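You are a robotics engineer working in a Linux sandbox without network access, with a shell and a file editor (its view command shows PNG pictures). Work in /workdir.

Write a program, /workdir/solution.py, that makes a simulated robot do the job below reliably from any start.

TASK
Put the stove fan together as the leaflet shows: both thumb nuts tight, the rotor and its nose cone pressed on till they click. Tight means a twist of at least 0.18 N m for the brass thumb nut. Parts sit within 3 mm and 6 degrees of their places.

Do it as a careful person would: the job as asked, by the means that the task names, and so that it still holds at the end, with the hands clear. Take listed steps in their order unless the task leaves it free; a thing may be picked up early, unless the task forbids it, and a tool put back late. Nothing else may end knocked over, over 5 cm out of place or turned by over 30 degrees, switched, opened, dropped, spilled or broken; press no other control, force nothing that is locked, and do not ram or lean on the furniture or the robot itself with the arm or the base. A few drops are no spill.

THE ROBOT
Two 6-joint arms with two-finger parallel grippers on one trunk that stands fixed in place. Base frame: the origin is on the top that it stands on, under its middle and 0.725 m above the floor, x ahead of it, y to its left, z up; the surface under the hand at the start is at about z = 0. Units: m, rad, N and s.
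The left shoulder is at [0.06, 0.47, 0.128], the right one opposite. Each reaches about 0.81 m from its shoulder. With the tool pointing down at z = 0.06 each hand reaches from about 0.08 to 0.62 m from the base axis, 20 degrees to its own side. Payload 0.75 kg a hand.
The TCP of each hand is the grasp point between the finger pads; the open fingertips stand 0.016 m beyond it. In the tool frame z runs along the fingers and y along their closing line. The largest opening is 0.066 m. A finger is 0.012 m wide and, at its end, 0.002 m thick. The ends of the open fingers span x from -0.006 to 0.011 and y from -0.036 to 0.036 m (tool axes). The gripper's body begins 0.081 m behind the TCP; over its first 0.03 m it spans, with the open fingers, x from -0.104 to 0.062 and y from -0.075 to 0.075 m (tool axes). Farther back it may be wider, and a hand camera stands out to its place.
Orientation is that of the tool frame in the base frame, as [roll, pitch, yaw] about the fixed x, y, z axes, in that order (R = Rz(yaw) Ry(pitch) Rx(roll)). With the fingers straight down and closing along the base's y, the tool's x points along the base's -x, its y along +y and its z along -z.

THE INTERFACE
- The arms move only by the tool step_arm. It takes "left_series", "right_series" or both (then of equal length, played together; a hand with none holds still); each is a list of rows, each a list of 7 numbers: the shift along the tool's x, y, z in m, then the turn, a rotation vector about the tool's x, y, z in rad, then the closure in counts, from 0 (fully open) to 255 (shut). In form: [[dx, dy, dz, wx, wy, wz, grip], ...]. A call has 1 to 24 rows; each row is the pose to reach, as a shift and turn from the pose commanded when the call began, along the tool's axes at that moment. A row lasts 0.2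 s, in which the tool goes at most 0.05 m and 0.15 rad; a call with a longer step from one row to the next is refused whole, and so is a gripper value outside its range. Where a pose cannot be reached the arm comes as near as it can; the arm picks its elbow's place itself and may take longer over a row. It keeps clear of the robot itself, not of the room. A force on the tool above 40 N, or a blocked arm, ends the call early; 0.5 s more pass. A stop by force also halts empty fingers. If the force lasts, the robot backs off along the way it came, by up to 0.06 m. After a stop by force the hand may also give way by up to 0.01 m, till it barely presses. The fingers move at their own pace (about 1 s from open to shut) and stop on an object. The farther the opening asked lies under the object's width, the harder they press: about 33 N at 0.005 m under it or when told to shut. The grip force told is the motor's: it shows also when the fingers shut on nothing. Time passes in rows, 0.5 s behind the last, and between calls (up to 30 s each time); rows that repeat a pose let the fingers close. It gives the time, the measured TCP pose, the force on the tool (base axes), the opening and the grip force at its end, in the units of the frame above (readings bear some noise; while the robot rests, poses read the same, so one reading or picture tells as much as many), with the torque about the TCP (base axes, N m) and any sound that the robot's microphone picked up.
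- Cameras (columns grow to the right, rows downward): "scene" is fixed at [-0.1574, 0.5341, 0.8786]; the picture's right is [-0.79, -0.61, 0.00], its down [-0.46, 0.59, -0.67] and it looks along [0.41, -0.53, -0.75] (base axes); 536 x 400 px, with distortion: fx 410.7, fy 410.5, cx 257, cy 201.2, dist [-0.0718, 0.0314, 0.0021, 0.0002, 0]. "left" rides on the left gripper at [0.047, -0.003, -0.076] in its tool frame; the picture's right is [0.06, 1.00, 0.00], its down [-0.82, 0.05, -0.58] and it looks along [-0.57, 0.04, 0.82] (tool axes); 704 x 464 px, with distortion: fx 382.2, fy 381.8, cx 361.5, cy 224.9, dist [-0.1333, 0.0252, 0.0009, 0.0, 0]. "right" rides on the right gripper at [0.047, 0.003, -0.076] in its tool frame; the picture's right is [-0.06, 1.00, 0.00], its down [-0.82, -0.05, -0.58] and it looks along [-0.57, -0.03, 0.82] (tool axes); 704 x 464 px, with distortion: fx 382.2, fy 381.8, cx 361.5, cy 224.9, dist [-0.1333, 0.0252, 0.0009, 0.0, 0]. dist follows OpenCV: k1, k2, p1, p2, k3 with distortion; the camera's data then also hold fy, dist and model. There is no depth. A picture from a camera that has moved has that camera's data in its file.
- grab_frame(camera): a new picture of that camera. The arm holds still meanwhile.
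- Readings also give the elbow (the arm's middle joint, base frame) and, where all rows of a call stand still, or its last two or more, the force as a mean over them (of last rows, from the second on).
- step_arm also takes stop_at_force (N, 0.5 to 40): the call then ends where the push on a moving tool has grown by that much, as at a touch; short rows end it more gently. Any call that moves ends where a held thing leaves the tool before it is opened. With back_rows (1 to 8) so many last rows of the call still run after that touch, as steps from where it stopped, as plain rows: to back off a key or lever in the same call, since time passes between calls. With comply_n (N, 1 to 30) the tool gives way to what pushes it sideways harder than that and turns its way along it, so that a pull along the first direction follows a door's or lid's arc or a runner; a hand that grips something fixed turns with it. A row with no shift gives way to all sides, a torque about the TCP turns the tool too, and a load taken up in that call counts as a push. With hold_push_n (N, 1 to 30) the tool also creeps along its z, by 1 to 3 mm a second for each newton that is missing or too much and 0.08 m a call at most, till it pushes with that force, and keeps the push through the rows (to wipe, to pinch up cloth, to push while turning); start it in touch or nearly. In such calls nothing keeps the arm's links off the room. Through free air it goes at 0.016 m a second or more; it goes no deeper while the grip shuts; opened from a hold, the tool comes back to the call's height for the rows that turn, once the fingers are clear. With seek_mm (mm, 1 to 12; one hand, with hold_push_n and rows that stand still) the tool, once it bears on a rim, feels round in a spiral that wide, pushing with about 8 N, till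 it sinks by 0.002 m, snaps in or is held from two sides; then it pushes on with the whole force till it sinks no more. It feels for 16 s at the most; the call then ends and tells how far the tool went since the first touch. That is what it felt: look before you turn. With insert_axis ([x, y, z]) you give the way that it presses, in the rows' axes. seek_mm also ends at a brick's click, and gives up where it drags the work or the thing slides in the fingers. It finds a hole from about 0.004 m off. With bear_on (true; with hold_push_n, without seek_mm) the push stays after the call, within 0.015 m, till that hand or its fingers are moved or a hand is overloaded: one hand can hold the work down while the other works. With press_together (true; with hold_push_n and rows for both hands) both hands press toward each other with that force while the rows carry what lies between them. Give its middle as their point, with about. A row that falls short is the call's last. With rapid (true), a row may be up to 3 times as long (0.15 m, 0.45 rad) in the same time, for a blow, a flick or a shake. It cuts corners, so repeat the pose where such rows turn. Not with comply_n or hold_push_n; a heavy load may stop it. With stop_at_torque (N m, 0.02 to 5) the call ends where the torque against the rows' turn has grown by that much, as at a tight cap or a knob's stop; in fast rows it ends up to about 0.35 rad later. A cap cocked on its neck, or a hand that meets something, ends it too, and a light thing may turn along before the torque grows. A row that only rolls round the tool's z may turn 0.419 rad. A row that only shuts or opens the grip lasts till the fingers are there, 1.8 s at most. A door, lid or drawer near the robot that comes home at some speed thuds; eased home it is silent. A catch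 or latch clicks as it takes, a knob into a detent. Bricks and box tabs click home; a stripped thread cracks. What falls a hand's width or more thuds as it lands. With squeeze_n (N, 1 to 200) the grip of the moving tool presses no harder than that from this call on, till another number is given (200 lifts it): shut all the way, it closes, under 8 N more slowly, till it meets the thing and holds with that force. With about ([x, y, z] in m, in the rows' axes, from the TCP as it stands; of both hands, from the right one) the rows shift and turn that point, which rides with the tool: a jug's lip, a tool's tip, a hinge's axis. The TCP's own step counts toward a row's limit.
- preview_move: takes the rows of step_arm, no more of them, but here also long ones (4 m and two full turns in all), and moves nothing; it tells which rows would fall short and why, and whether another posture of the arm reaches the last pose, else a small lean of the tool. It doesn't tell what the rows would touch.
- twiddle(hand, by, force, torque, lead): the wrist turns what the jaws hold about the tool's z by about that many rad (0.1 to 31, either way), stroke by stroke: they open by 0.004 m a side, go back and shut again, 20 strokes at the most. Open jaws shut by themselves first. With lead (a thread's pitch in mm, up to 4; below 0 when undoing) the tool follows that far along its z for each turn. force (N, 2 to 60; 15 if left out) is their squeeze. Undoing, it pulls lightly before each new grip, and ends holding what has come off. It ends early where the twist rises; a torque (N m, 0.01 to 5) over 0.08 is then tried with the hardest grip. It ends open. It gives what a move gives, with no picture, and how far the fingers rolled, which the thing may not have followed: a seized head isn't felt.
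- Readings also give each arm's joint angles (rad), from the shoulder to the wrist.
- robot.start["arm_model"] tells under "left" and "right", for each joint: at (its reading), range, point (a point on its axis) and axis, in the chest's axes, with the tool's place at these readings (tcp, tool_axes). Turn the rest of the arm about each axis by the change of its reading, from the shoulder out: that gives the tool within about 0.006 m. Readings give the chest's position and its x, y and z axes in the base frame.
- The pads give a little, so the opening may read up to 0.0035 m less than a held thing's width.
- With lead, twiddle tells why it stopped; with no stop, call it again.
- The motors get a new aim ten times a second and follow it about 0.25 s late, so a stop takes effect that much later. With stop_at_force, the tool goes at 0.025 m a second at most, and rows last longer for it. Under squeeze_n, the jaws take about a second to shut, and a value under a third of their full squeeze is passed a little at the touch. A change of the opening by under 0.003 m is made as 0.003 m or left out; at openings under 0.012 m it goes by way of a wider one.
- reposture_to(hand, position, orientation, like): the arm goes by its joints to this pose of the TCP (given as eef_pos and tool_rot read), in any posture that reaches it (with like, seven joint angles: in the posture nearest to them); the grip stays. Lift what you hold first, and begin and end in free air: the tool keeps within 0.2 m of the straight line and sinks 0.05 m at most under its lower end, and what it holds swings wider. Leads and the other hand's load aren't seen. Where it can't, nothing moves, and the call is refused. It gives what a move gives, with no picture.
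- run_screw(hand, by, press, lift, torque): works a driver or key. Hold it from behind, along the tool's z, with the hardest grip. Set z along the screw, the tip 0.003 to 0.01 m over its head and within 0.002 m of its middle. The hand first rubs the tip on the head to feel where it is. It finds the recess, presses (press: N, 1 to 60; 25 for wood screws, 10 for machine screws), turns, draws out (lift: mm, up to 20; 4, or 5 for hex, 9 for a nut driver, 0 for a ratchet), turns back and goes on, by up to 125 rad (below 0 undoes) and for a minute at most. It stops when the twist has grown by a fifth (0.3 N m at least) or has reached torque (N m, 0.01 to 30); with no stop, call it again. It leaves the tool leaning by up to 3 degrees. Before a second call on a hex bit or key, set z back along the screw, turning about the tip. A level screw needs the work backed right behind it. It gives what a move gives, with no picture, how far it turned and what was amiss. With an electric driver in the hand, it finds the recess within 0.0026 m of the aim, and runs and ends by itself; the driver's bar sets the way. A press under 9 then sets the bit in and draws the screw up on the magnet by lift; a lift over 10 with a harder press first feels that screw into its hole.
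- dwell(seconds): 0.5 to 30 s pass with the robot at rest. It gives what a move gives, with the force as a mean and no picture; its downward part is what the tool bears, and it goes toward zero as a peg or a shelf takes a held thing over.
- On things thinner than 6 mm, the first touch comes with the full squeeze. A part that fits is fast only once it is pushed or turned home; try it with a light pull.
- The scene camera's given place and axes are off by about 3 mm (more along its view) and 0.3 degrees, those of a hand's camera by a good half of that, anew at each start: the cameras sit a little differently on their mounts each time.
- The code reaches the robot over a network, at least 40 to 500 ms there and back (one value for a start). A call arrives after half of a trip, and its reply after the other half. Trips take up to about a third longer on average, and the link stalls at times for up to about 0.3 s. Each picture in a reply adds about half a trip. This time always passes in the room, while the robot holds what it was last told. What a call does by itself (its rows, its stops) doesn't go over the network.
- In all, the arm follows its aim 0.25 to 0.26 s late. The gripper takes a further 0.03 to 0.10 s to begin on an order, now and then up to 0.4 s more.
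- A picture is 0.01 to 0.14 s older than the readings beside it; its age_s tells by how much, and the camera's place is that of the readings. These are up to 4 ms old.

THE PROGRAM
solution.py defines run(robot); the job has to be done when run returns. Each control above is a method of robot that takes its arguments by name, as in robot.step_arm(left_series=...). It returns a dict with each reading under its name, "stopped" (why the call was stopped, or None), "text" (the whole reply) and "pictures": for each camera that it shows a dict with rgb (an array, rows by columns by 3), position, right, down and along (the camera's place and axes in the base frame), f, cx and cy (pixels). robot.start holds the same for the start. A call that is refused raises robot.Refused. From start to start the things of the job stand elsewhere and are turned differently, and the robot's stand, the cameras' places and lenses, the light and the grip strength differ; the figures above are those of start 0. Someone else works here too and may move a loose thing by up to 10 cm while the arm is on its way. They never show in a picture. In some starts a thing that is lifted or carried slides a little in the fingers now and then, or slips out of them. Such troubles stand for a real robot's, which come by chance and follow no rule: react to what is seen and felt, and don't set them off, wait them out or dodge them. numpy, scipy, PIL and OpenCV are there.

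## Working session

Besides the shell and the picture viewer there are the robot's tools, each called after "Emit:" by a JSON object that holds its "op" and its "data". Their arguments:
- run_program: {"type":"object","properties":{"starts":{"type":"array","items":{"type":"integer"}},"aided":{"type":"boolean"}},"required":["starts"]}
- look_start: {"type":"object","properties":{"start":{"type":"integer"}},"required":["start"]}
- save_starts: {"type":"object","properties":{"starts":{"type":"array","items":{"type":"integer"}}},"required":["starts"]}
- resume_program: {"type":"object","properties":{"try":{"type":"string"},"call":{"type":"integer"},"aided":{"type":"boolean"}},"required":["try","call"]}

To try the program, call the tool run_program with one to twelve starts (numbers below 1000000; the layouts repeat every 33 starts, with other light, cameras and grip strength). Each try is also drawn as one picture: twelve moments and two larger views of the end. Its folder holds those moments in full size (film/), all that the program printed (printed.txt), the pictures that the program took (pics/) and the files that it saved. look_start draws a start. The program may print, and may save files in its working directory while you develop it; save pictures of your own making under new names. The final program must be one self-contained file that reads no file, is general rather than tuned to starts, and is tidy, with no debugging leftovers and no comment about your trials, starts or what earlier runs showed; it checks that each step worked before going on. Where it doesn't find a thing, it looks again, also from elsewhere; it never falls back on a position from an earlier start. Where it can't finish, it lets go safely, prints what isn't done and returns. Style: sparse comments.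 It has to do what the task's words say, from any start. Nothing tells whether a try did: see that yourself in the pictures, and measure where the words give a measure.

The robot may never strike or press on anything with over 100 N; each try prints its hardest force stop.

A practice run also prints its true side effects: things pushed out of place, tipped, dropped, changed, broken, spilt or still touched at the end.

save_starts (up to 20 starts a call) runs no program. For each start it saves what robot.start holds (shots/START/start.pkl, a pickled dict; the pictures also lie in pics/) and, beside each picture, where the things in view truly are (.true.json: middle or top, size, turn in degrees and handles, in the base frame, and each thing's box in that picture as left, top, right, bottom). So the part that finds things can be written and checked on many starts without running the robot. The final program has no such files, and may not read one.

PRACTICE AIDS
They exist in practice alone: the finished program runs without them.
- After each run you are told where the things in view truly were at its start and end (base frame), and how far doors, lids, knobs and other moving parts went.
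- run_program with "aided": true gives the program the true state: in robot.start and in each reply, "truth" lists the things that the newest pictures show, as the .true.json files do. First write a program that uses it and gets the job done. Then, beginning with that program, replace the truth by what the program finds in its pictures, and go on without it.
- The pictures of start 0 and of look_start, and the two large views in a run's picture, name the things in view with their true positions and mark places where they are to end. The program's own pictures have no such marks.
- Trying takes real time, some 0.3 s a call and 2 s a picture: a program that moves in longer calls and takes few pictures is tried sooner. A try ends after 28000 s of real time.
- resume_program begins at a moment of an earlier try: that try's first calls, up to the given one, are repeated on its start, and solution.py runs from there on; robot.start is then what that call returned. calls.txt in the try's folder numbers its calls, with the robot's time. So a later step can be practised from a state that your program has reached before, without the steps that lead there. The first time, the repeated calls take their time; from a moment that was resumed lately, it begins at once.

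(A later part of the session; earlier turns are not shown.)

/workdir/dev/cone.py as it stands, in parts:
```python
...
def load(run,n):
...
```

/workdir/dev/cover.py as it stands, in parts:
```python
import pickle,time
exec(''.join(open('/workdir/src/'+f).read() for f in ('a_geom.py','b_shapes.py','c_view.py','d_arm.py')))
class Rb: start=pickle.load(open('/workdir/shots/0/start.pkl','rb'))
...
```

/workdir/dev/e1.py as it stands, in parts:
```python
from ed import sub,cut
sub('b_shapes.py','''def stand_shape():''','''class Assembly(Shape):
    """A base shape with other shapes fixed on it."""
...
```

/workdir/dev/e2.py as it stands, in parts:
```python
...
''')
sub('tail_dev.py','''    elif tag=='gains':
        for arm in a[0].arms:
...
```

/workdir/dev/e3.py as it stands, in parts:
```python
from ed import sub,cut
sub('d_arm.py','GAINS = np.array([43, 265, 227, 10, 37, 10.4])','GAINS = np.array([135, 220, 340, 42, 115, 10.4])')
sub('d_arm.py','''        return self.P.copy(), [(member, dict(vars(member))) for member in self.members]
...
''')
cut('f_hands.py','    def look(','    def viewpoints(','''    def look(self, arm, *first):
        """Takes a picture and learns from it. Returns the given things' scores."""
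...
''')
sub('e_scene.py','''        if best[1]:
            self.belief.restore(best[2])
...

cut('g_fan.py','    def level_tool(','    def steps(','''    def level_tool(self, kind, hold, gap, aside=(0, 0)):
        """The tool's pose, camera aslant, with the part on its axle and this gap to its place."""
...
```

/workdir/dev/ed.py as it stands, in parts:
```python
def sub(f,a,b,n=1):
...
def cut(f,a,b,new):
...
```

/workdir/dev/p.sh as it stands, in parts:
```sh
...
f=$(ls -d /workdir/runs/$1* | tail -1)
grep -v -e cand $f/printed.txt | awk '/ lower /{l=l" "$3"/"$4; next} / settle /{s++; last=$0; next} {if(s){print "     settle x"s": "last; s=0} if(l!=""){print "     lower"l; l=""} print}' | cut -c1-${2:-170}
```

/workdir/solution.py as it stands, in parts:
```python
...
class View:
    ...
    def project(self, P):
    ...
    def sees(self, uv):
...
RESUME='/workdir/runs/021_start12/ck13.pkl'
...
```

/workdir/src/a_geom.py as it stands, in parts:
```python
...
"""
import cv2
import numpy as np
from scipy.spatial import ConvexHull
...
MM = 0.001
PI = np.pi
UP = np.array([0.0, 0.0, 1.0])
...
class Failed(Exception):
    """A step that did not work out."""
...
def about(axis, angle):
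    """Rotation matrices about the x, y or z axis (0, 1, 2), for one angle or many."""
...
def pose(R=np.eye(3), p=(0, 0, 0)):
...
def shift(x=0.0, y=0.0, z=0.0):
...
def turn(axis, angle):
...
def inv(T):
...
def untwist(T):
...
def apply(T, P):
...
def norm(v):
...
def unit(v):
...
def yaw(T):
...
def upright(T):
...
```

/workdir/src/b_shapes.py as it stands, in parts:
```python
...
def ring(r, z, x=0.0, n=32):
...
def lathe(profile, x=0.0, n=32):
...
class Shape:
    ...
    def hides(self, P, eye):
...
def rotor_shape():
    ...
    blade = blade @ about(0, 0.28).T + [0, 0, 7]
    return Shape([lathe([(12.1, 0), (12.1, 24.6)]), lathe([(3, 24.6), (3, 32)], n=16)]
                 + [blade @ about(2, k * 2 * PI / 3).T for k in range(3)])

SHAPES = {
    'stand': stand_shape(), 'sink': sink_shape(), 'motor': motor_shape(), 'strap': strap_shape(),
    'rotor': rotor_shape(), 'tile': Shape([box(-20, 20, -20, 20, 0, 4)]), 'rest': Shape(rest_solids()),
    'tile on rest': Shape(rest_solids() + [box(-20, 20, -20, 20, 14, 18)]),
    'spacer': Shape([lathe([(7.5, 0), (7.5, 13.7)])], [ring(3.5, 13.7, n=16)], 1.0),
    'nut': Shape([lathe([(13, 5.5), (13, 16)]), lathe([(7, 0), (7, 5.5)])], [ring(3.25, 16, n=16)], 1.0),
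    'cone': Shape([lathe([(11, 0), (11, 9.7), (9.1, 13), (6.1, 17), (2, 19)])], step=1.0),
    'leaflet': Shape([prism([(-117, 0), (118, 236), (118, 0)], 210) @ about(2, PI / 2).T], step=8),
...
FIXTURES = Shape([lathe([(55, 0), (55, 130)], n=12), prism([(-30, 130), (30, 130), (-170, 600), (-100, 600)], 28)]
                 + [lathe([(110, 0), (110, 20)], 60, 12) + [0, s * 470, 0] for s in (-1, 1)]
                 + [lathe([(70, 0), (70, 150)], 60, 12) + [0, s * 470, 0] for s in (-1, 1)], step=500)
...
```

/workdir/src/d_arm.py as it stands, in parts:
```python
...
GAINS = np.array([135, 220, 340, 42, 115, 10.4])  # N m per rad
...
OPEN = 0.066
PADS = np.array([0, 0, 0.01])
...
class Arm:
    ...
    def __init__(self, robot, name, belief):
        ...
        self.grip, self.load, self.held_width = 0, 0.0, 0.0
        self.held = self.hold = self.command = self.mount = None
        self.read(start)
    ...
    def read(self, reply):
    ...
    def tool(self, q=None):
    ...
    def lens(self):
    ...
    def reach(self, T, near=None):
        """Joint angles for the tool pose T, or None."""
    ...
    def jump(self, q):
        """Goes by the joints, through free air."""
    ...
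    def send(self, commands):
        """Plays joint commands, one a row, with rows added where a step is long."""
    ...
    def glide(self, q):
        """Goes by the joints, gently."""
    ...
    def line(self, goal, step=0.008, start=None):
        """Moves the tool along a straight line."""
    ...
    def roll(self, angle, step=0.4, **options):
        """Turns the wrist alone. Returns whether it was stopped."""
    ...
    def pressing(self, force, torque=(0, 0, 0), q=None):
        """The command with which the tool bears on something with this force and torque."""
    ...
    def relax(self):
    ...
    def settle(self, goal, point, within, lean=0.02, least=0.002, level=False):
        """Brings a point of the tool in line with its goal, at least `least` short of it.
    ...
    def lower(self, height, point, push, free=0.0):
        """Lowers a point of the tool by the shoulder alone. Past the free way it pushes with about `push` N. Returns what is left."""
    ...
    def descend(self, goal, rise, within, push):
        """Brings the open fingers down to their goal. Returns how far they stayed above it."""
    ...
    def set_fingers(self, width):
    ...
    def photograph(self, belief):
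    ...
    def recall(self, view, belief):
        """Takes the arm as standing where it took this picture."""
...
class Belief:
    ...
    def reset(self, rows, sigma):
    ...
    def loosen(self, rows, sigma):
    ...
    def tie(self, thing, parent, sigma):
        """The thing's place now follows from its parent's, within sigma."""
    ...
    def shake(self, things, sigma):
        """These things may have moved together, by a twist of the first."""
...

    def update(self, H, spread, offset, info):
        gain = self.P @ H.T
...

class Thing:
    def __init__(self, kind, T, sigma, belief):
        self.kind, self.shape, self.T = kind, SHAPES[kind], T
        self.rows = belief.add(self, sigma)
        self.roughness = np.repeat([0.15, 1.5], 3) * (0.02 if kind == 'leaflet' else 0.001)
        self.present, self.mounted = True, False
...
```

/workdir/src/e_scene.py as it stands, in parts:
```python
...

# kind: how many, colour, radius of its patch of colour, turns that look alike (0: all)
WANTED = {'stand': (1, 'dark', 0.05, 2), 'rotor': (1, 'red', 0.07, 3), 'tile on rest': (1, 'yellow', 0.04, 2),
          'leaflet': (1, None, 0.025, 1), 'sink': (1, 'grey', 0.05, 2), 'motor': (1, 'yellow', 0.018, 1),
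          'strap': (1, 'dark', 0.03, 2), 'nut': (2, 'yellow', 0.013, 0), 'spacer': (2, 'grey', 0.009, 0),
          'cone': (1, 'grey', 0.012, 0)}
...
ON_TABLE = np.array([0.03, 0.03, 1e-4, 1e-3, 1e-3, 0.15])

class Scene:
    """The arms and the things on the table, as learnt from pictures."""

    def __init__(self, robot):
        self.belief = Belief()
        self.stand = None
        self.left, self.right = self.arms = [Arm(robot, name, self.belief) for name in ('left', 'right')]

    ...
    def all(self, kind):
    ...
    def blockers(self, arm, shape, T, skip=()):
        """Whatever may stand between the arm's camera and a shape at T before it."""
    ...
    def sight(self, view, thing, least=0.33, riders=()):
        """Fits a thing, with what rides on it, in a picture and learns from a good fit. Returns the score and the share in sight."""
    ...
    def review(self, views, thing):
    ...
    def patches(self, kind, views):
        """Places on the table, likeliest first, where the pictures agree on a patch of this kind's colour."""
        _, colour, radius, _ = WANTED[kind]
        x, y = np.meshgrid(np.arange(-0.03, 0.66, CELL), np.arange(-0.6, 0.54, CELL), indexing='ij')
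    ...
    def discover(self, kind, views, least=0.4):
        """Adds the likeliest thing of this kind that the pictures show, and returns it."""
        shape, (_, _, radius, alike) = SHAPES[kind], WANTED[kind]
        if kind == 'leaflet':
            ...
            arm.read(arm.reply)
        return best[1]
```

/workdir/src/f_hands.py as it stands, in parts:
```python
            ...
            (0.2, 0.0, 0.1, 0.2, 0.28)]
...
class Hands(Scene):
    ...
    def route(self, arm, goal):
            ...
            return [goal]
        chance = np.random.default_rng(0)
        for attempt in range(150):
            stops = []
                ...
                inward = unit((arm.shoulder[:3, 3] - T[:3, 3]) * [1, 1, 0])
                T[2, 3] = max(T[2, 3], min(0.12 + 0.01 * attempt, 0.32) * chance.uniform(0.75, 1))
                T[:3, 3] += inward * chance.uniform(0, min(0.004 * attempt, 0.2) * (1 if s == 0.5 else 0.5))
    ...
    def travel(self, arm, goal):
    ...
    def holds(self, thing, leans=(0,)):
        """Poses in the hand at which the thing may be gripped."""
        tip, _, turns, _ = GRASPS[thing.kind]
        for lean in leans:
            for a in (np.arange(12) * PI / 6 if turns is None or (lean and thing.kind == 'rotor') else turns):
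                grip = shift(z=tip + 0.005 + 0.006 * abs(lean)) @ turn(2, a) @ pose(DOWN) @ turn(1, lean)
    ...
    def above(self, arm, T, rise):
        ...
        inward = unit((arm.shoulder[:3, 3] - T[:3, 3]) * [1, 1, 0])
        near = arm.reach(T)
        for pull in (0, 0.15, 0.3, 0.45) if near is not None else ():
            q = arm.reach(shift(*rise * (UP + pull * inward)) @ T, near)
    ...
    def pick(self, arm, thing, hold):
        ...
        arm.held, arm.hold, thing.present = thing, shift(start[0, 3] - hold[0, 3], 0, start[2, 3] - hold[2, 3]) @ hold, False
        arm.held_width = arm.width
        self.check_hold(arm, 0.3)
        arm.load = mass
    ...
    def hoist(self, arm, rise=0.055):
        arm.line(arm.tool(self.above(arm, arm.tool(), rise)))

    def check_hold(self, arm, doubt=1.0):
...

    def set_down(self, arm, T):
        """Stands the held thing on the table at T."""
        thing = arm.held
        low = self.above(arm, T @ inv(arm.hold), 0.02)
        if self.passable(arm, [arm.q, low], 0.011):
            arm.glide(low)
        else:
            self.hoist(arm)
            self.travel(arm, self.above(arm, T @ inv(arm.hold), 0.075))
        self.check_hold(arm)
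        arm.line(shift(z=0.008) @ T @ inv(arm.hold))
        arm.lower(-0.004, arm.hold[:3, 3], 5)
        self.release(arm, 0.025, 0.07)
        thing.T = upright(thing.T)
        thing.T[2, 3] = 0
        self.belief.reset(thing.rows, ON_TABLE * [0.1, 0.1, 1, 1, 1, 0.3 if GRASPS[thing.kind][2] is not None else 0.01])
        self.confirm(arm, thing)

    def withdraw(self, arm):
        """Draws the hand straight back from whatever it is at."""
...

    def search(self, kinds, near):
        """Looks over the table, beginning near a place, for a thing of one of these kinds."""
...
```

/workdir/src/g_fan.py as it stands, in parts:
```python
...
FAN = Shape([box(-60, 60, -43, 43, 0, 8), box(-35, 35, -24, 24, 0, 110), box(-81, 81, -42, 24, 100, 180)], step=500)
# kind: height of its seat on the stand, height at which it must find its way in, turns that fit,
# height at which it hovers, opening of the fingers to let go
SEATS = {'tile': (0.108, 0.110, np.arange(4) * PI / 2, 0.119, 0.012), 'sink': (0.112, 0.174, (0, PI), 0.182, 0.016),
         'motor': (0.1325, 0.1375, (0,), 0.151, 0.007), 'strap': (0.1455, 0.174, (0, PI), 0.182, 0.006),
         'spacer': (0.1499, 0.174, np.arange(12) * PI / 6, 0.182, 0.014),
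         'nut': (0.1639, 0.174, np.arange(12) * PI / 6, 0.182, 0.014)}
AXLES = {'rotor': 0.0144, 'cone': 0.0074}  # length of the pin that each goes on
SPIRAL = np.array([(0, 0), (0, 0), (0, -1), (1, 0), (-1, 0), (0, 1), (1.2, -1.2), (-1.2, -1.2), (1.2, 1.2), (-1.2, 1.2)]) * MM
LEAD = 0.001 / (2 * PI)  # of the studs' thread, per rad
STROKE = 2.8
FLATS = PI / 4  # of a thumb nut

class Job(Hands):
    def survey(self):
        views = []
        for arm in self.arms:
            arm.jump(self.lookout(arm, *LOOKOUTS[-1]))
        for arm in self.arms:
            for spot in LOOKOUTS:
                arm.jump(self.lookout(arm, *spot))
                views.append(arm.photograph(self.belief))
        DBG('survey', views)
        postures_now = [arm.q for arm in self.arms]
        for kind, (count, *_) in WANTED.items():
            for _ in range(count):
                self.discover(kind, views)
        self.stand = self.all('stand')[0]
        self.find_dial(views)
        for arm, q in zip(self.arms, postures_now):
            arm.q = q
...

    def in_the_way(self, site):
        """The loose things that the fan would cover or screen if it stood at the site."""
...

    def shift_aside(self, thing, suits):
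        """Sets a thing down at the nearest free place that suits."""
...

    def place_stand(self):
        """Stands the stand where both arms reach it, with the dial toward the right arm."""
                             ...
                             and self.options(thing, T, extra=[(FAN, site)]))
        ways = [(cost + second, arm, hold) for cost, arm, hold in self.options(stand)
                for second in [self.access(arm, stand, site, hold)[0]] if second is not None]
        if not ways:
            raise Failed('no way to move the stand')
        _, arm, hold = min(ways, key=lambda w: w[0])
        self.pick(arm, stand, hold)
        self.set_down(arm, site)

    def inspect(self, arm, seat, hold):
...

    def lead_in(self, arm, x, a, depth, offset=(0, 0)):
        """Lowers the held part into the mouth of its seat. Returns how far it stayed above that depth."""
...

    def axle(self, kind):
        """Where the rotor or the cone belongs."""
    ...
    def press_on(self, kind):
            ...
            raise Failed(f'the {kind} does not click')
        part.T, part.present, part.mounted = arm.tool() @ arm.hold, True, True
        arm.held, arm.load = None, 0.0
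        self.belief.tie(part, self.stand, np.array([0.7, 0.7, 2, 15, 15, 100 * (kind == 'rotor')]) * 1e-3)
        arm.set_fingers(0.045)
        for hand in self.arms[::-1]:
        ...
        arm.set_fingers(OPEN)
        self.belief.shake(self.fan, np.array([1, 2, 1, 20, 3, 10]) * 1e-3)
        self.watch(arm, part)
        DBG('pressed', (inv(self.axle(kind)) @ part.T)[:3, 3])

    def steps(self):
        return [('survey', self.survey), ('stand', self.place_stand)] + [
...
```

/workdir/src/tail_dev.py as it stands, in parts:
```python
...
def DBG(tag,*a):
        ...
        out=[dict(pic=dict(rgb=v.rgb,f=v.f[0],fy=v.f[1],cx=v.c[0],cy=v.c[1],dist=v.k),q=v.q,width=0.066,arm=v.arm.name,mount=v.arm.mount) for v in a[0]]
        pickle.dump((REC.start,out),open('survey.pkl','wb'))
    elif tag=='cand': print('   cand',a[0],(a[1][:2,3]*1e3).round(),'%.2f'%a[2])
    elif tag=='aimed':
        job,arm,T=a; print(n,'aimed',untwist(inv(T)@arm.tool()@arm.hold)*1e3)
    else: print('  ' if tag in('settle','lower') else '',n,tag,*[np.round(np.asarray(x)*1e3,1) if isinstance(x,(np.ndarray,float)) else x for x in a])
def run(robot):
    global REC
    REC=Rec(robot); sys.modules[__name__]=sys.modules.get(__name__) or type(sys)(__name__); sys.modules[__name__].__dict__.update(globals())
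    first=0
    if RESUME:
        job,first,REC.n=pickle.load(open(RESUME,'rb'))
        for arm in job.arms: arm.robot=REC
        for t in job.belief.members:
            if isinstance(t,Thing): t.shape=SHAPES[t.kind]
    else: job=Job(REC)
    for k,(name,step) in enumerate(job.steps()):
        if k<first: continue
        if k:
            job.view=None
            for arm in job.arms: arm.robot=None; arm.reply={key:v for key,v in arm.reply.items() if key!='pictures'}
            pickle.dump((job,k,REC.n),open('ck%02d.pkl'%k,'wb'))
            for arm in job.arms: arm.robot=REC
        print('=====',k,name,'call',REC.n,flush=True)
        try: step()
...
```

```bash
cd /workdir/dev; cat > e4.py <<'EOF'
from ed import sub,cut
sub('b_shapes.py','[(11, 0), (11, 9.7), (9.1, 13), (6.1, 17), (2, 19)]','[(11.1, 0), (11.1, 10), (9.75, 13), (6.6, 17), (2, 19)]')
sub('b_shapes.py','lathe([(3, 24.6), (3, 32)], n=16)','lathe([(3.3, 24.6), (3.3, 32)], n=16)')
sub('d_arm.py','''class Thing:
''','''class Thing:
    place = None  # where on the fan it is fitted
    run_down, twist = False, 0.0  # of a nut

''')
sub('d_arm.py','''    def update(self, H, spread, offset, info):''','''    def level(self, thing):
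        """The thing is known to stand flat on the table."""
        H = np.eye(len(self.P))[thing.rows]
        spread, info = H @ self.P @ H.T + 1e-10 * np.eye(6), np.diag([0, 0, 1e8, 1e6, 1e6, 0])
        flat = shift(z=-thing.T[2, 3]) @ upright(thing.T)
        self.update(H, spread, np.linalg.solve(info + np.linalg.inv(spread), info @ untwist(inv(thing.T) @ flat)), info)

    def update(self, H, spread, offset, info):''')
sub('d_arm.py',"self.held = self.hold = self.command = self.mount = None","self.held = self.hold = self.origin = self.command = self.mount = None")
cut('e_scene.py',"# kind: how many","CELL = ",'''NEEDED = {'stand': 1, 'rotor': 1, 'tile': 1, 'leaflet': 1, 'sink': 1, 'motor': 1, 'strap': 1, 'nut': 2, 'spacer': 2, 'cone': 1}
# kind: colour, radius of its patch of colour, turns that look alike (0: all)
LOOKS = {'stand': ('dark', 0.05, 2), 'rotor': ('red', 0.07, 3), 'tile on rest': ('yellow', 0.04, 2), 'tile': ('grey', 0.025, 4),
         'leaflet': (None, 0.025, 1), 'sink': ('grey', 0.05, 2), 'motor': ('yellow', 0.018, 1), 'strap': ('dark', 0.03, 2),
         'nut': ('yellow', 0.013, 0), 'spacer': ('grey', 0.009, 0), 'cone': ('grey', 0.012, 0)}
''')
sub('e_scene.py','_, colour, radius, _ = WANTED[kind]','colour, radius, _ = LOOKS[kind]')
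sub('e_scene.py','shape, (_, _, radius, alike) = SHAPES[kind], WANTED[kind]','shape, (_, radius, alike) = SHAPES[kind], LOOKS[kind]')
sub('e_scene.py','''        for arm in self.arms:
            arm.read(arm.reply)
        return best[1]
''','''        return best[1]

    def find_dial(self, stand, views):
        """Turns the stand's frame so that the bright dial is on its -y side. Returns how sure that is."""
        sums = []
        for side in (-1, 1):
            face = np.c_[ring(6, 0, n=8)[:, 0], np.full(8, side * 21.9), ring(6, 0, n=8)[:, 1] + 26] * MM
            column, ratios = face * [2, 17.6 / 21.9, 1] + 0.052 * UP, []
            for view in views:
                view.arm.recall(view, self.belief)
                T = inv(view.arm.eye()) @ stand.T
                eye = inv(T)[:3, 3]
                uv = view.project(apply(T, np.vstack([face, column])))
                hidden = any(s.hides(apply(inv(P) @ T, face), inv(P)[:3, 3]).any()
                             for s, P in self.blockers(view.arm, stand.shape, T))
                if side * unit(eye - face[0])[1] > 0.3 and view.sees(uv).all() and not hidden:
                    light = view.image[np.rint(uv[:, 1]).astype(int), np.rint(uv[:, 0]).astype(int)].mean(1) + 0.03
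                    ratios.append(np.log(np.median(light[:8]) / np.median(light[8:])))
            sums.append(np.sum(np.minimum(ratios, 1) - 0.4))
        DBG('dial', np.array(sums) / 1e3)
        if sums[1] > sums[0]:
            stand.T = stand.T @ turn(2, PI)
            self.belief.P[stand.rows[[0, 1, 3, 4]]] *= -1
            self.belief.P[:, stand.rows[[0, 1, 3, 4]]] *= -1
        return abs(sums[0] - sums[1])

    def find_stand(self, views):
        stand = self.discover('stand', views)
        if stand and self.find_dial(stand, views) < 0.4:
            stand.present = False
        elif stand:
            for rider in [t for t in self.belief.members if isinstance(t, Thing) and t.mounted]:
                rider.T, rider.present = stand.T @ inv(self.stand.T) @ rider.T, True
                self.belief.tie(rider, stand, PLAY)
            self.stand = stand
            return stand

    def find_tile(self, views):
        """Looks for the tile on its wooden rest, then on the table."""
        rests = self.all('rest')
        for rest in rests:
            rest.present = False
        found = self.discover('tile on rest', views)
        if found:
            found.kind, found.shape = 'rest', SHAPES['rest']
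            tile = Thing('tile', found.T @ shift(z=0.014), np.zeros(6), self.belief)
            self.belief.tie(tile, found, ON_TABLE * [0.03, 0.03, 1, 1, 1, 0.15])
            score = self.review(views, tile)
            DBG('tile on rest', score)
            if score > 0.4:
                return tile
            tile.present = False
        for rest in rests:
            rest.present = not found
        return self.discover('tile', views)

    def find(self, kind, views):
        """Adds a thing of this kind from the pictures, and returns it."""
        thing = self.find_stand(views) if kind == 'stand' else self.find_tile(views) if kind == 'tile' else self.discover(kind, views)
        for arm in self.arms:
            arm.read(arm.reply)
        return thing

    def missing(self):
        held = [arm.held.kind for arm in self.arms if arm.held]
        return [kind for kind, count in NEEDED.items() for _ in range(count - len(self.all(kind)) - held.count(kind))]

    def forget(self, thing):
        """Notes that a thing has to be looked for."""
        self.last_seen[thing.kind] = thing.T[:3, 3]
        for t in self.fan if thing is self.stand else [thing]:
            t.present = False
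        thing.mounted = False
''')
sub('e_scene.py','        self.stand = None\n','        self.stand, self.last_seen = None, {}\n        self.chance = np.random.default_rng(0)\n')
sub('e_scene.py','''

class Scene:''','''PLAY = np.array([0.5, 0.5, 0.1, 1, 1, 12]) * 1e-3  # of a part in its seat


class Scene:''')
sub('f_hands.py','''        chance = np.random.default_rng(0)
''','')
sub('f_hands.py','chance.uniform','self.chance.uniform',2)
cut('f_hands.py','    def search(','','''    def search(self, kind):
        """Looks over the table for a thing, beginning where it was last seen."""
        def distance(option):
            arm, q = option
            eye = arm.tool(q) @ arm.lens()
            return norm(apply(eye, UP * eye[2, 3] / -eye[2, 2])[:2] - self.last_seen.get(kind, (0.3, 0))[:2])

        spots = [(arm, self.lookout(arm, *spot + self.chance.uniform(-1, 1, 5) * [0.03, 0.12, 0.08, 0.4, 0.02]))
                 for arm in self.arms if not arm.held for spot in LOOKOUTS]
        views = []
        for k, (arm, q) in enumerate(sorted((s for s in spots if s[1] is not None), key=distance)[::1], 1):
            if self.clearance(arm, [q])[0] > 0.02:
                self.travel(arm, q)
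                views.append(arm.photograph(self.belief))
            if k % 5 == 0 and self.find(kind, views):
                return
        DBG('survey', views)
        if not self.find(kind, views):
            raise Failed(f'the {kind} is nowhere to be seen')

    def free_spots(self, thing, arm, hold):
        """Poses on the table, nearest first, at which this hand could set the thing down."""
        others = [(t.shape, t.T) for t in self.things if t is not thing] + [(FIXTURES, np.eye(4))]
        spots = np.array([(x, y) for x in np.arange(0.1, 0.47, 0.03) for y in np.arange(-0.42, 0.43, 0.03)])
        for spot in spots[np.argsort(norm(spots - thing.T[:2, 3]))]:
            swing = np.subtract(*[np.arctan2(*(p - arm.shoulder[:2, 3])[::-1]) for p in (spot, thing.T[:2, 3])])
            T = pose(about(2, swing + yaw(thing.T)), (*spot, 0))
            outline = apply(T, thing.shape.P[::5])
            if min(s.distance(apply(inv(P), outline)).min() for s, P in others) > 0.035 and self.access(arm, thing, T, hold)[0]:
                yield T

    def shift_aside(self, thing, suits):
        """Sets a thing down at the nearest free place that suits."""
        for _, arm, hold in (self.options(thing) or self.options(thing, leans=(0.25, -0.25, 0.45, -0.45)))[:6]:
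            for T in self.free_spots(thing, arm, hold):
                if suits(T):
                    self.pick(arm, thing, hold)
                    return self.set_down(arm, T)
        raise Failed(f'no way to move the {thing.kind}')

    def put_back(self, arm):
        self.check_hold(arm)
        T = arm.origin if arm.origin[2, 3] < 0.02 else next(self.free_spots(arm.held, arm, arm.hold), None)
        if T is None:
            raise Failed(f'no place to set the {arm.held.kind} down')
        self.set_down(arm, T)
''')
sub('f_hands.py','        arm.held_width = arm.width\n','        arm.held_width, arm.origin = arm.width, thing.T\n')
sub('f_hands.py','''        tip, _, turns, _ = GRASPS[thing.kind]
''','''        tip, _, turns, _ = GRASPS[thing.kind]
        tip = max(tip, -thing.T[2, 3])
''')
cut('f_hands.py','    def set_down(','    def withdraw(','''    def set_down(self, arm, T):
        """Stands the held thing down at T."""
        thing = arm.held
        low = self.above(arm, T @ inv(arm.hold), 0.02)
        if low is not None and abs(low - arm.q).max() < 2 and self.passable(arm, [arm.q, low], 0.011):
            arm.glide(low)
        else:
            self.hoist(arm)
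            self.travel(arm, self.above(arm, T @ inv(arm.hold), 0.075))
        self.check_hold(arm)
        arm.line(shift(z=0.008) @ T @ inv(arm.hold))
        arm.lower(T[2, 3] - 0.004, arm.hold[:3, 3], 5)
        self.release(arm, 0.025, 0.07)
        thing.T = upright(thing.T)
        thing.T[2, 3] = T[2, 3]
        self.belief.reset(thing.rows, ON_TABLE * [0.1, 0.1, 1, 1, 1, 0.3 if GRASPS[thing.kind][2] is not None else 0.01])
        self.confirm(arm, thing)

''')
sub('f_hands.py','''        arm.line(arm.tool(self.above(arm, arm.tool(), rise)))
''','''        q = self.above(arm, arm.tool(), rise)
        if q is not None:
            arm.line(arm.tool(q))
''')
sub('f_hands.py','        near = arm.reach(T)\n','        near = arm.reach(T)\n')

cut('g_fan.py','class Job(Hands):','    def in_the_way(','''class Job(Hands):
    surveyed = sited = tangled = False

    def survey(self):
        views = []
        for arm in self.arms:
            arm.jump(self.lookout(arm, *LOOKOUTS[-1]))
        for arm in self.arms:
            for spot in LOOKOUTS:
                arm.jump(self.lookout(arm, *spot))
                views.append(arm.photograph(self.belief))
        DBG('survey', views)
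        for kind in self.missing():
            self.find(kind, views)
        self.surveyed = True

''')
cut('g_fan.py','    def shift_aside(','    def place_stand(','')
sub('g_fan.py','''        ways = [(cost + second, arm, hold) for cost, arm, hold in self.options(stand)
                for second in [self.access(arm, stand, site, hold)[0]] if second is not None]
        if not ways:
            raise Failed('no way to move the stand')
        _, arm, hold = min(ways, key=lambda w: w[0])
        self.pick(arm, stand, hold)
        self.set_down(arm, site)
''','''
        def ways(T):
            return [(cost + second, arm, hold) for cost, arm, hold in self.options(stand, T)
                    for second in [self.access(arm, stand, site, hold)[0]] if second]
        if not ways(stand.T):
            self.shift_aside(stand, ways)
        _, arm, hold = min(ways(stand.T), key=lambda w: w[0])
        self.pick(arm, stand, hold)
        self.set_down(arm, site)
        self.sited = True
''')
cut('g_fan.py','    def lead_in(','    def axle(','''    def lead_in(self, arm, x, a):
        """Lowers the held part into the mouth of its seat, trying places round about till it goes in."""
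        kind = arm.held.kind
        _, mouth, _, hover, inside, _ = SEATS[kind]
        snug = kind in ('tile', 'motor')
        for aside in SPIRAL * (0.7 if snug else 1.1):
            arm.line(arm.tool(arm.hover(self.seat(kind, x, a, mouth) @ inv(arm.hold), arm.hold[:3, 3], hover - mouth)))
            self.look(arm, self.stand)
            arm.settle(shift(*aside) @ self.seat(kind, x, a, mouth) @ inv(arm.hold), arm.hold[:3, 3], 0.0003 if snug else 0.0006, 0.012)
            DBG('aimed', self, arm, self.seat(kind, x, a, mouth))
            arm.lower(inside - 0.005, arm.hold[:3, 3], 5)
            self.belief.shake(self.fan, np.array([1, 1, 0, 0, 0, 10]) * 1e-3)
            self.look(arm, self.stand)
            DBG('in', kind, untwist(inv(self.seat(kind, x, a, inside)) @ arm.tool() @ arm.hold))
            if (arm.tool() @ arm.hold)[2, 3] < inside:
                return
        raise Failed(f'the {kind} does not go in')

    def mount(self, thing, T, x, sigma=PLAY):
        thing.T, thing.present, thing.mounted, thing.place = T, True, True, x
        self.belief.tie(thing, self.stand, sigma)

    def fitted(self, kind, x):
        return next((t for t in self.all(kind) if t.mounted and t.place == x), None)

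    def fit_part(self, kind, x):
        rest, mouth, _, _, _, spare = SEATS[kind]
        arm, a = self.bring(kind, x)
        thing = arm.held
        self.lead_in(arm, x, a)
        if mouth - rest > 0.01:
            arm.line(self.seat(kind, x, a, rest + 0.005) @ inv(arm.hold), 0.004)
            if arm.lower(rest - 0.004, arm.hold[:3, 3], 6) > 0.008:
                raise Failed(f'the {kind} does not go all the way down')
        DBG('seated', kind, untwist(inv(self.seat(kind, x, a)) @ arm.tool() @ arm.hold))
        self.release(arm, spare, 0.222 - arm.tool()[2, 3])
        self.mount(thing, self.seat(kind, x, a), x, np.array([1, 1, 2, 25, 25, 20]) * 1e-3)
        self.watch(arm, thing)
        off = untwist(inv(self.seat(kind, x, a)) @ thing.T)
        DBG('result', kind, off)
        if norm(off[:2]) > 0.0025 or off[2] > 0.004 or norm(off[3:]) > 0.1:
            thing.mounted = False
            raise Failed(f'the {kind} does not sit right')
        self.mount(thing, self.seat(kind, x, a) @ shift(*off[:2] / 2), x)
        self.sight(self.view, thing)

    def watch(self, arm, *parts):
        """Finds the fan again after it may have been dragged a little."""
        self.belief.shake(self.fan, np.array([2, 2, 0, 0, 0, 30]) * 1e-3)
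        self.confirm(arm, self.stand, *parts)

    def take_nut(self, arm, nut):
        """Grips a nut on its stud by two flats, with the wrist wound back for a stroke."""
        hold = next(self.holds(nut))
        facings = [turn(2, k * FLATS) @ inv(hold) for k in range(8)]
        facing = min(((q[5], k) for k, F in enumerate(facings) for q in [arm.reach(upright(nut.T) @ F)]
                      if q is not None and q[5] > -STROKE - 0.05))[1]

        def goal():
            return upright(nut.T) @ facings[facing]

        if norm((arm.tool() @ hold - nut.T)[:3, 3]) > 0.02:
            self.take_over(arm)
            arm.set_fingers(OPEN)
            self.travel(arm, self.above(arm, goal(), 0.045))
            self.watch(arm, nut)
            arm.set_fingers(0.042)
            arm.line(arm.tool(arm.hover(goal(), PADS, 0.007)))
        else:
            arm.roll(arm.reach(goal())[5] - arm.q[5])
        self.watch(arm, nut)
        arm.descend(goal(), 0.007, 0.0008, 3)
        DBG('regrip', untwist(inv(goal()) @ arm.tool()), nut.T[2, 3] - SEATS['nut'][0], self.stand.T[:2, 3], yaw(self.stand.T))
        arm.set_fingers(0)
        if abs(arm.width - GRASPS['nut'][1] + 0.001) > 0.004:
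            raise Failed('the nut is not between the fingers')

    def let_nut_go(self, arm, nut, turned):
        """Opens and lifts the fingers a little, and notes where the nut's flats now are."""
        hold = next(self.holds(nut))
        nut.T = pose(about(2, yaw(arm.tool() @ hold)), nut.T[:3, 3] - LEAD * turned * UP)
        self.belief.loosen(nut.rows, np.array([0.1, 0.1, 0.3, 1, 1, 0]) * 1e-3)
        arm.relax()
        arm.set_fingers(0.042)
        arm.line(arm.tool(arm.hover(nut.T @ inv(hold), PADS, 0.007)))

    def run_down(self, x):
        """Starts a nut on its stud and turns it down to just over its spacer, so that the sink stays level."""
        nut = self.fitted('nut', x)
        if nut:
            arm = self.right
            self.take_nut(arm, nut)
        else:
            arm, a = self.bring('nut', x)
            self.lead_in(arm, x, a)
            nut, arm.held, arm.load = arm.held, None, 0.0
            self.mount(nut, self.seat('nut', x, 0, (arm.tool() @ arm.hold)[2, 3]), x, PLAY * [1, 1, 7, 5, 5, 0.1])
        for _ in range(14):
            start = arm.q[5]
            arm.send([arm.pressing(-1.0 * UP)] * 2)
            snug = arm.roll(np.clip((nut.T[2, 3] - SEATS['nut'][0] - 0.0008) / LEAD, 0.1, STROKE - start), 0.3, stop_at_torque=0.15)
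            DBG('stroke', arm.q[5] - start, snug, np.array(arm.reply[arm.name + '_ft_torque']), arm.width)
            self.let_nut_go(arm, nut, arm.q[5] - start)
            if nut.T[2, 3] - SEATS['nut'][0] < (0.002 if snug else 0.001):
                nut.run_down = True
                return self.hoist(arm, 0.045)
            self.take_nut(arm, nut)
        raise Failed('a thumb nut does not run down')

    def tighten(self, x, torque):
        """Turns a nut, holding the fan down by it, until the wrist bears this torque."""
        arm, nut = self.right, self.fitted('nut', x)
        for _ in range(5):
            self.take_nut(arm, nut)
            start, borne = arm.q[5], [0, 0]
            arm.send([arm.pressing(-9 * UP)] * 3)
            while np.mean(borne[-2:]) < torque and arm.q[5] < STROKE - 0.3:
                arm.roll(0.025 if len(borne) < 5 or borne[-1] > torque else np.interp(borne[-1], [0.1, 0.15, 0.3], [0.3, 0.15, 0.08]), 0.06)
                borne.append(GAINS[5] * (arm.command[5] - arm.q[5]))
                DBG('wring', arm.q[5] - start, borne[-1], arm.reply[arm.name + '_ft_torque'][2], arm.reply[arm.name + '_force'][2] / 1e3, arm.width)
            self.let_nut_go(arm, nut, arm.q[5] - start)
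            if np.mean(borne[-2:]) >= torque:
                self.watch(arm, nut)
                DBG('tight', nut.T[2, 3] - SEATS['nut'][0], self.stand.T[:2, 3], yaw(self.stand.T))
                if nut.T[2, 3] - SEATS['nut'][0] < 0.0025:
                    nut.twist = torque
                    return self.hoist(arm, 0.045)
        raise Failed('a thumb nut does not come tight')

''')
cut('g_fan.py','# kind: height of its seat','AXLES =','''# kind: height of its seat on the stand, height at which it must find its way in, turns that fit,
# height at which it hovers, height below which it is in, opening of the fingers to let go
SEATS = {'tile': (0.108, 0.110, np.arange(4) * PI / 2, 0.119, 0.1093, 0.012),
         'sink': (0.112, 0.174, (0, PI), 0.182, 0.171, 0.016),
         'motor': (0.1325, 0.1375, (0,), 0.151, 0.1353, 0.007),
         'strap': (0.1455, 0.174, (0, PI), 0.182, 0.171, 0.006),
         'spacer': (0.1499, 0.174, np.arange(12) * PI / 6, 0.182, 0.171, 0.014),
         'nut': (0.1639, 0.174, np.arange(12) * PI / 6, 0.182, 0.1728, 0.014)}
TIGHT = 0.4  # at the wrist's motor, whose own friction takes up to 0.1 N m of it
''')
sub('g_fan.py','''        part.T, part.present, part.mounted = arm.tool() @ arm.hold, True, True
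        arm.held, arm.load = None, 0.0
        self.belief.tie(part, self.stand, np.array([0.7, 0.7, 2, 15, 15, 100 * (kind == 'rotor')]) * 1e-3)
''','''        spin = yaw(inv(self.axle(kind)) @ arm.tool() @ arm.hold)
        self.mount(part, self.axle(kind) @ turn(2, spin), 0, np.array([0.5, 0.5, 1.5, 10, 10, 100 * (kind == 'rotor')]) * 1e-3)
        arm.held, arm.load = None, 0.0
''')
sub('g_fan.py','''        self.belief.shake(self.fan, np.array([1, 2, 1, 20, 3, 10]) * 1e-3)
        self.watch(arm, part)
''','''        self.belief.shake(self.fan, np.array([1, 2, 1, 20, 3, 10]) * 1e-3)
        self.belief.level(self.stand)
        self.watch(arm, part)
''')
cut('g_fan.py','    def steps(','','''    def get_clear(self):
        for arm in self.arms[::-1]:
            self.withdraw(arm)
        if self.stand:
            self.belief.level(self.stand)
        self.tangled = False

    def steps(self):
        """What is still to do, in order: the step's name, its method and the method's arguments."""
        if self.tangled:
            yield 'getting the hands clear', self.get_clear
        if not self.surveyed:
            yield 'looking over the table', self.survey
        for kind in self.missing():
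            yield f'finding the {kind}', self.search, kind
        for arm in self.arms:
            if arm.held:
                yield f'putting the {arm.held.kind} back', self.put_back, arm
        if not self.sited:
            yield 'setting up the stand', self.place_stand
        for kind, x in (('tile', 0), ('sink', 0), ('motor', 0), ('strap', 0), ('spacer', STUD), ('spacer', -STUD)):
            if not self.fitted(kind, x):
                yield f'fitting the {kind}', self.fit_part, kind, x
        for x in (STUD, -STUD):
            if not getattr(self.fitted('nut', x), 'run_down', False):
                yield 'running a thumb nut down', self.run_down, x
        for x, torque in ((-STUD, TIGHT / 2), (STUD, TIGHT), (-STUD, TIGHT)):
            if getattr(self.fitted('nut', x), 'twist', 0) < torque:
                yield 'tightening a thumb nut', self.tighten, x, torque
        for kind in AXLES:
            if not self.fitted(kind, 0):
                yield f'pressing the {kind} on', self.press_on, kind

    def work(self):
        """Does the steps, taking up again what went wrong, till all is done or one step has failed too often."""
        failures = Counter()
        for name, method, *arguments in iter(lambda: next(self.steps(), None), None):
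            DBG('step', self, name)
            try:
                method(*arguments)
            except Exception as trouble:
                print(f'Trouble while {name}: {trouble}')
                DBG('trouble', trouble)
                self.tangled = True
                if isinstance(trouble, Lost):
                    self.forget(trouble.thing)
                failures[name] += 1
                if failures[name] > PATIENCE:
                    return

    def leave(self):
        """Sets down whatever is still held and takes both hands away."""
        for arm in self.arms[::-1]:
            for move in (self.withdraw, self.put_back, self.park):
                try:
                    if arm.held or move != self.put_back:
                        move(arm)
                except Exception as trouble:
                    print(f'Trouble while taking the {arm.name} hand away: {trouble}')


def run(robot):
    job = Job(robot)
    job.work()
    job.leave()
    job.tangled = False
    left = list(dict.fromkeys(name for name, *_ in job.steps()))
    print('Not done: ' + ', '.join(left) if left else 'The stove fan is put together.')
''')
sub('g_fan.py','LEAD = ','PATIENCE = 2\nLEAD = ')
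sub('a_geom.py','import cv2\n','from collections import Counter\n\nimport cv2\n')
cut('tail_dev.py',"    elif tag=='cand'","    elif tag=='aimed'","""    elif tag=='cand': print('   cand',a[0],(a[1][:2,3]*1e3).round(),'%.2f'%a[2])
    elif tag=='step':
        job=a[0]; job.view=None
        for arm in job.arms: arm.robot=None; arm.reply={key:v for key,v in arm.reply.items() if key!='pictures'}
        pickle.dump((job,0,REC.n),open('ck%04d.pkl'%n,'wb'))
        for arm in job.arms: arm.robot=REC
        print('=====',a[1],'call',n,flush=True)
    elif tag=='trouble':
        print('   at',' < '.join('%s:%d'%(f.name,f.lineno) for f in traceback.extract_tb(a[0].__traceback__)[::-1][:6]),type(a[0]).__name__)
""")
sub('tail_dev.py',"open('survey.pkl','wb')","open('survey%d.pkl'%n,'wb')")
cut('tail_dev.py','def run(robot):','','''def run(robot):
    global REC
    REC=Rec(robot); sys.modules[__name__]=sys.modules.get(__name__) or type(sys)(__name__); sys.modules[__name__].__dict__.update(globals())
    if RESUME:
        job,first,REC.n=pickle.load(open(RESUME,'rb'))
        for arm in job.arms: arm.robot=REC
        for t in job.belief.members:
            if isinstance(t,Thing): t.shape=SHAPES[t.kind]
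    else: job=Job(REC)
    out=sys.stdout; sys.stdout=open('log.txt','w',buffering=1)
    try:
        job.work(); job.leave(); job.tangled=False
        left=list(dict.fromkeys(name for name,*_ in job.steps())); print('END',left[:2])
    finally:
        sys.stdout=out
    print(''.join(l[:110].rstrip()+'\\n' for l in open('log.txt') if l.startswith(('Trouble','END')))[-500:])
''')
EOF
python3 e4.py; sed -i 's/printed.txt/log.txt/' p.sh; cd ../src; sh mk.sh tail_dev.py; cd ..; python3 -m pyflakes solution.py 2>&1 | head
```

```text
python3.13: No module named pyflakes
```

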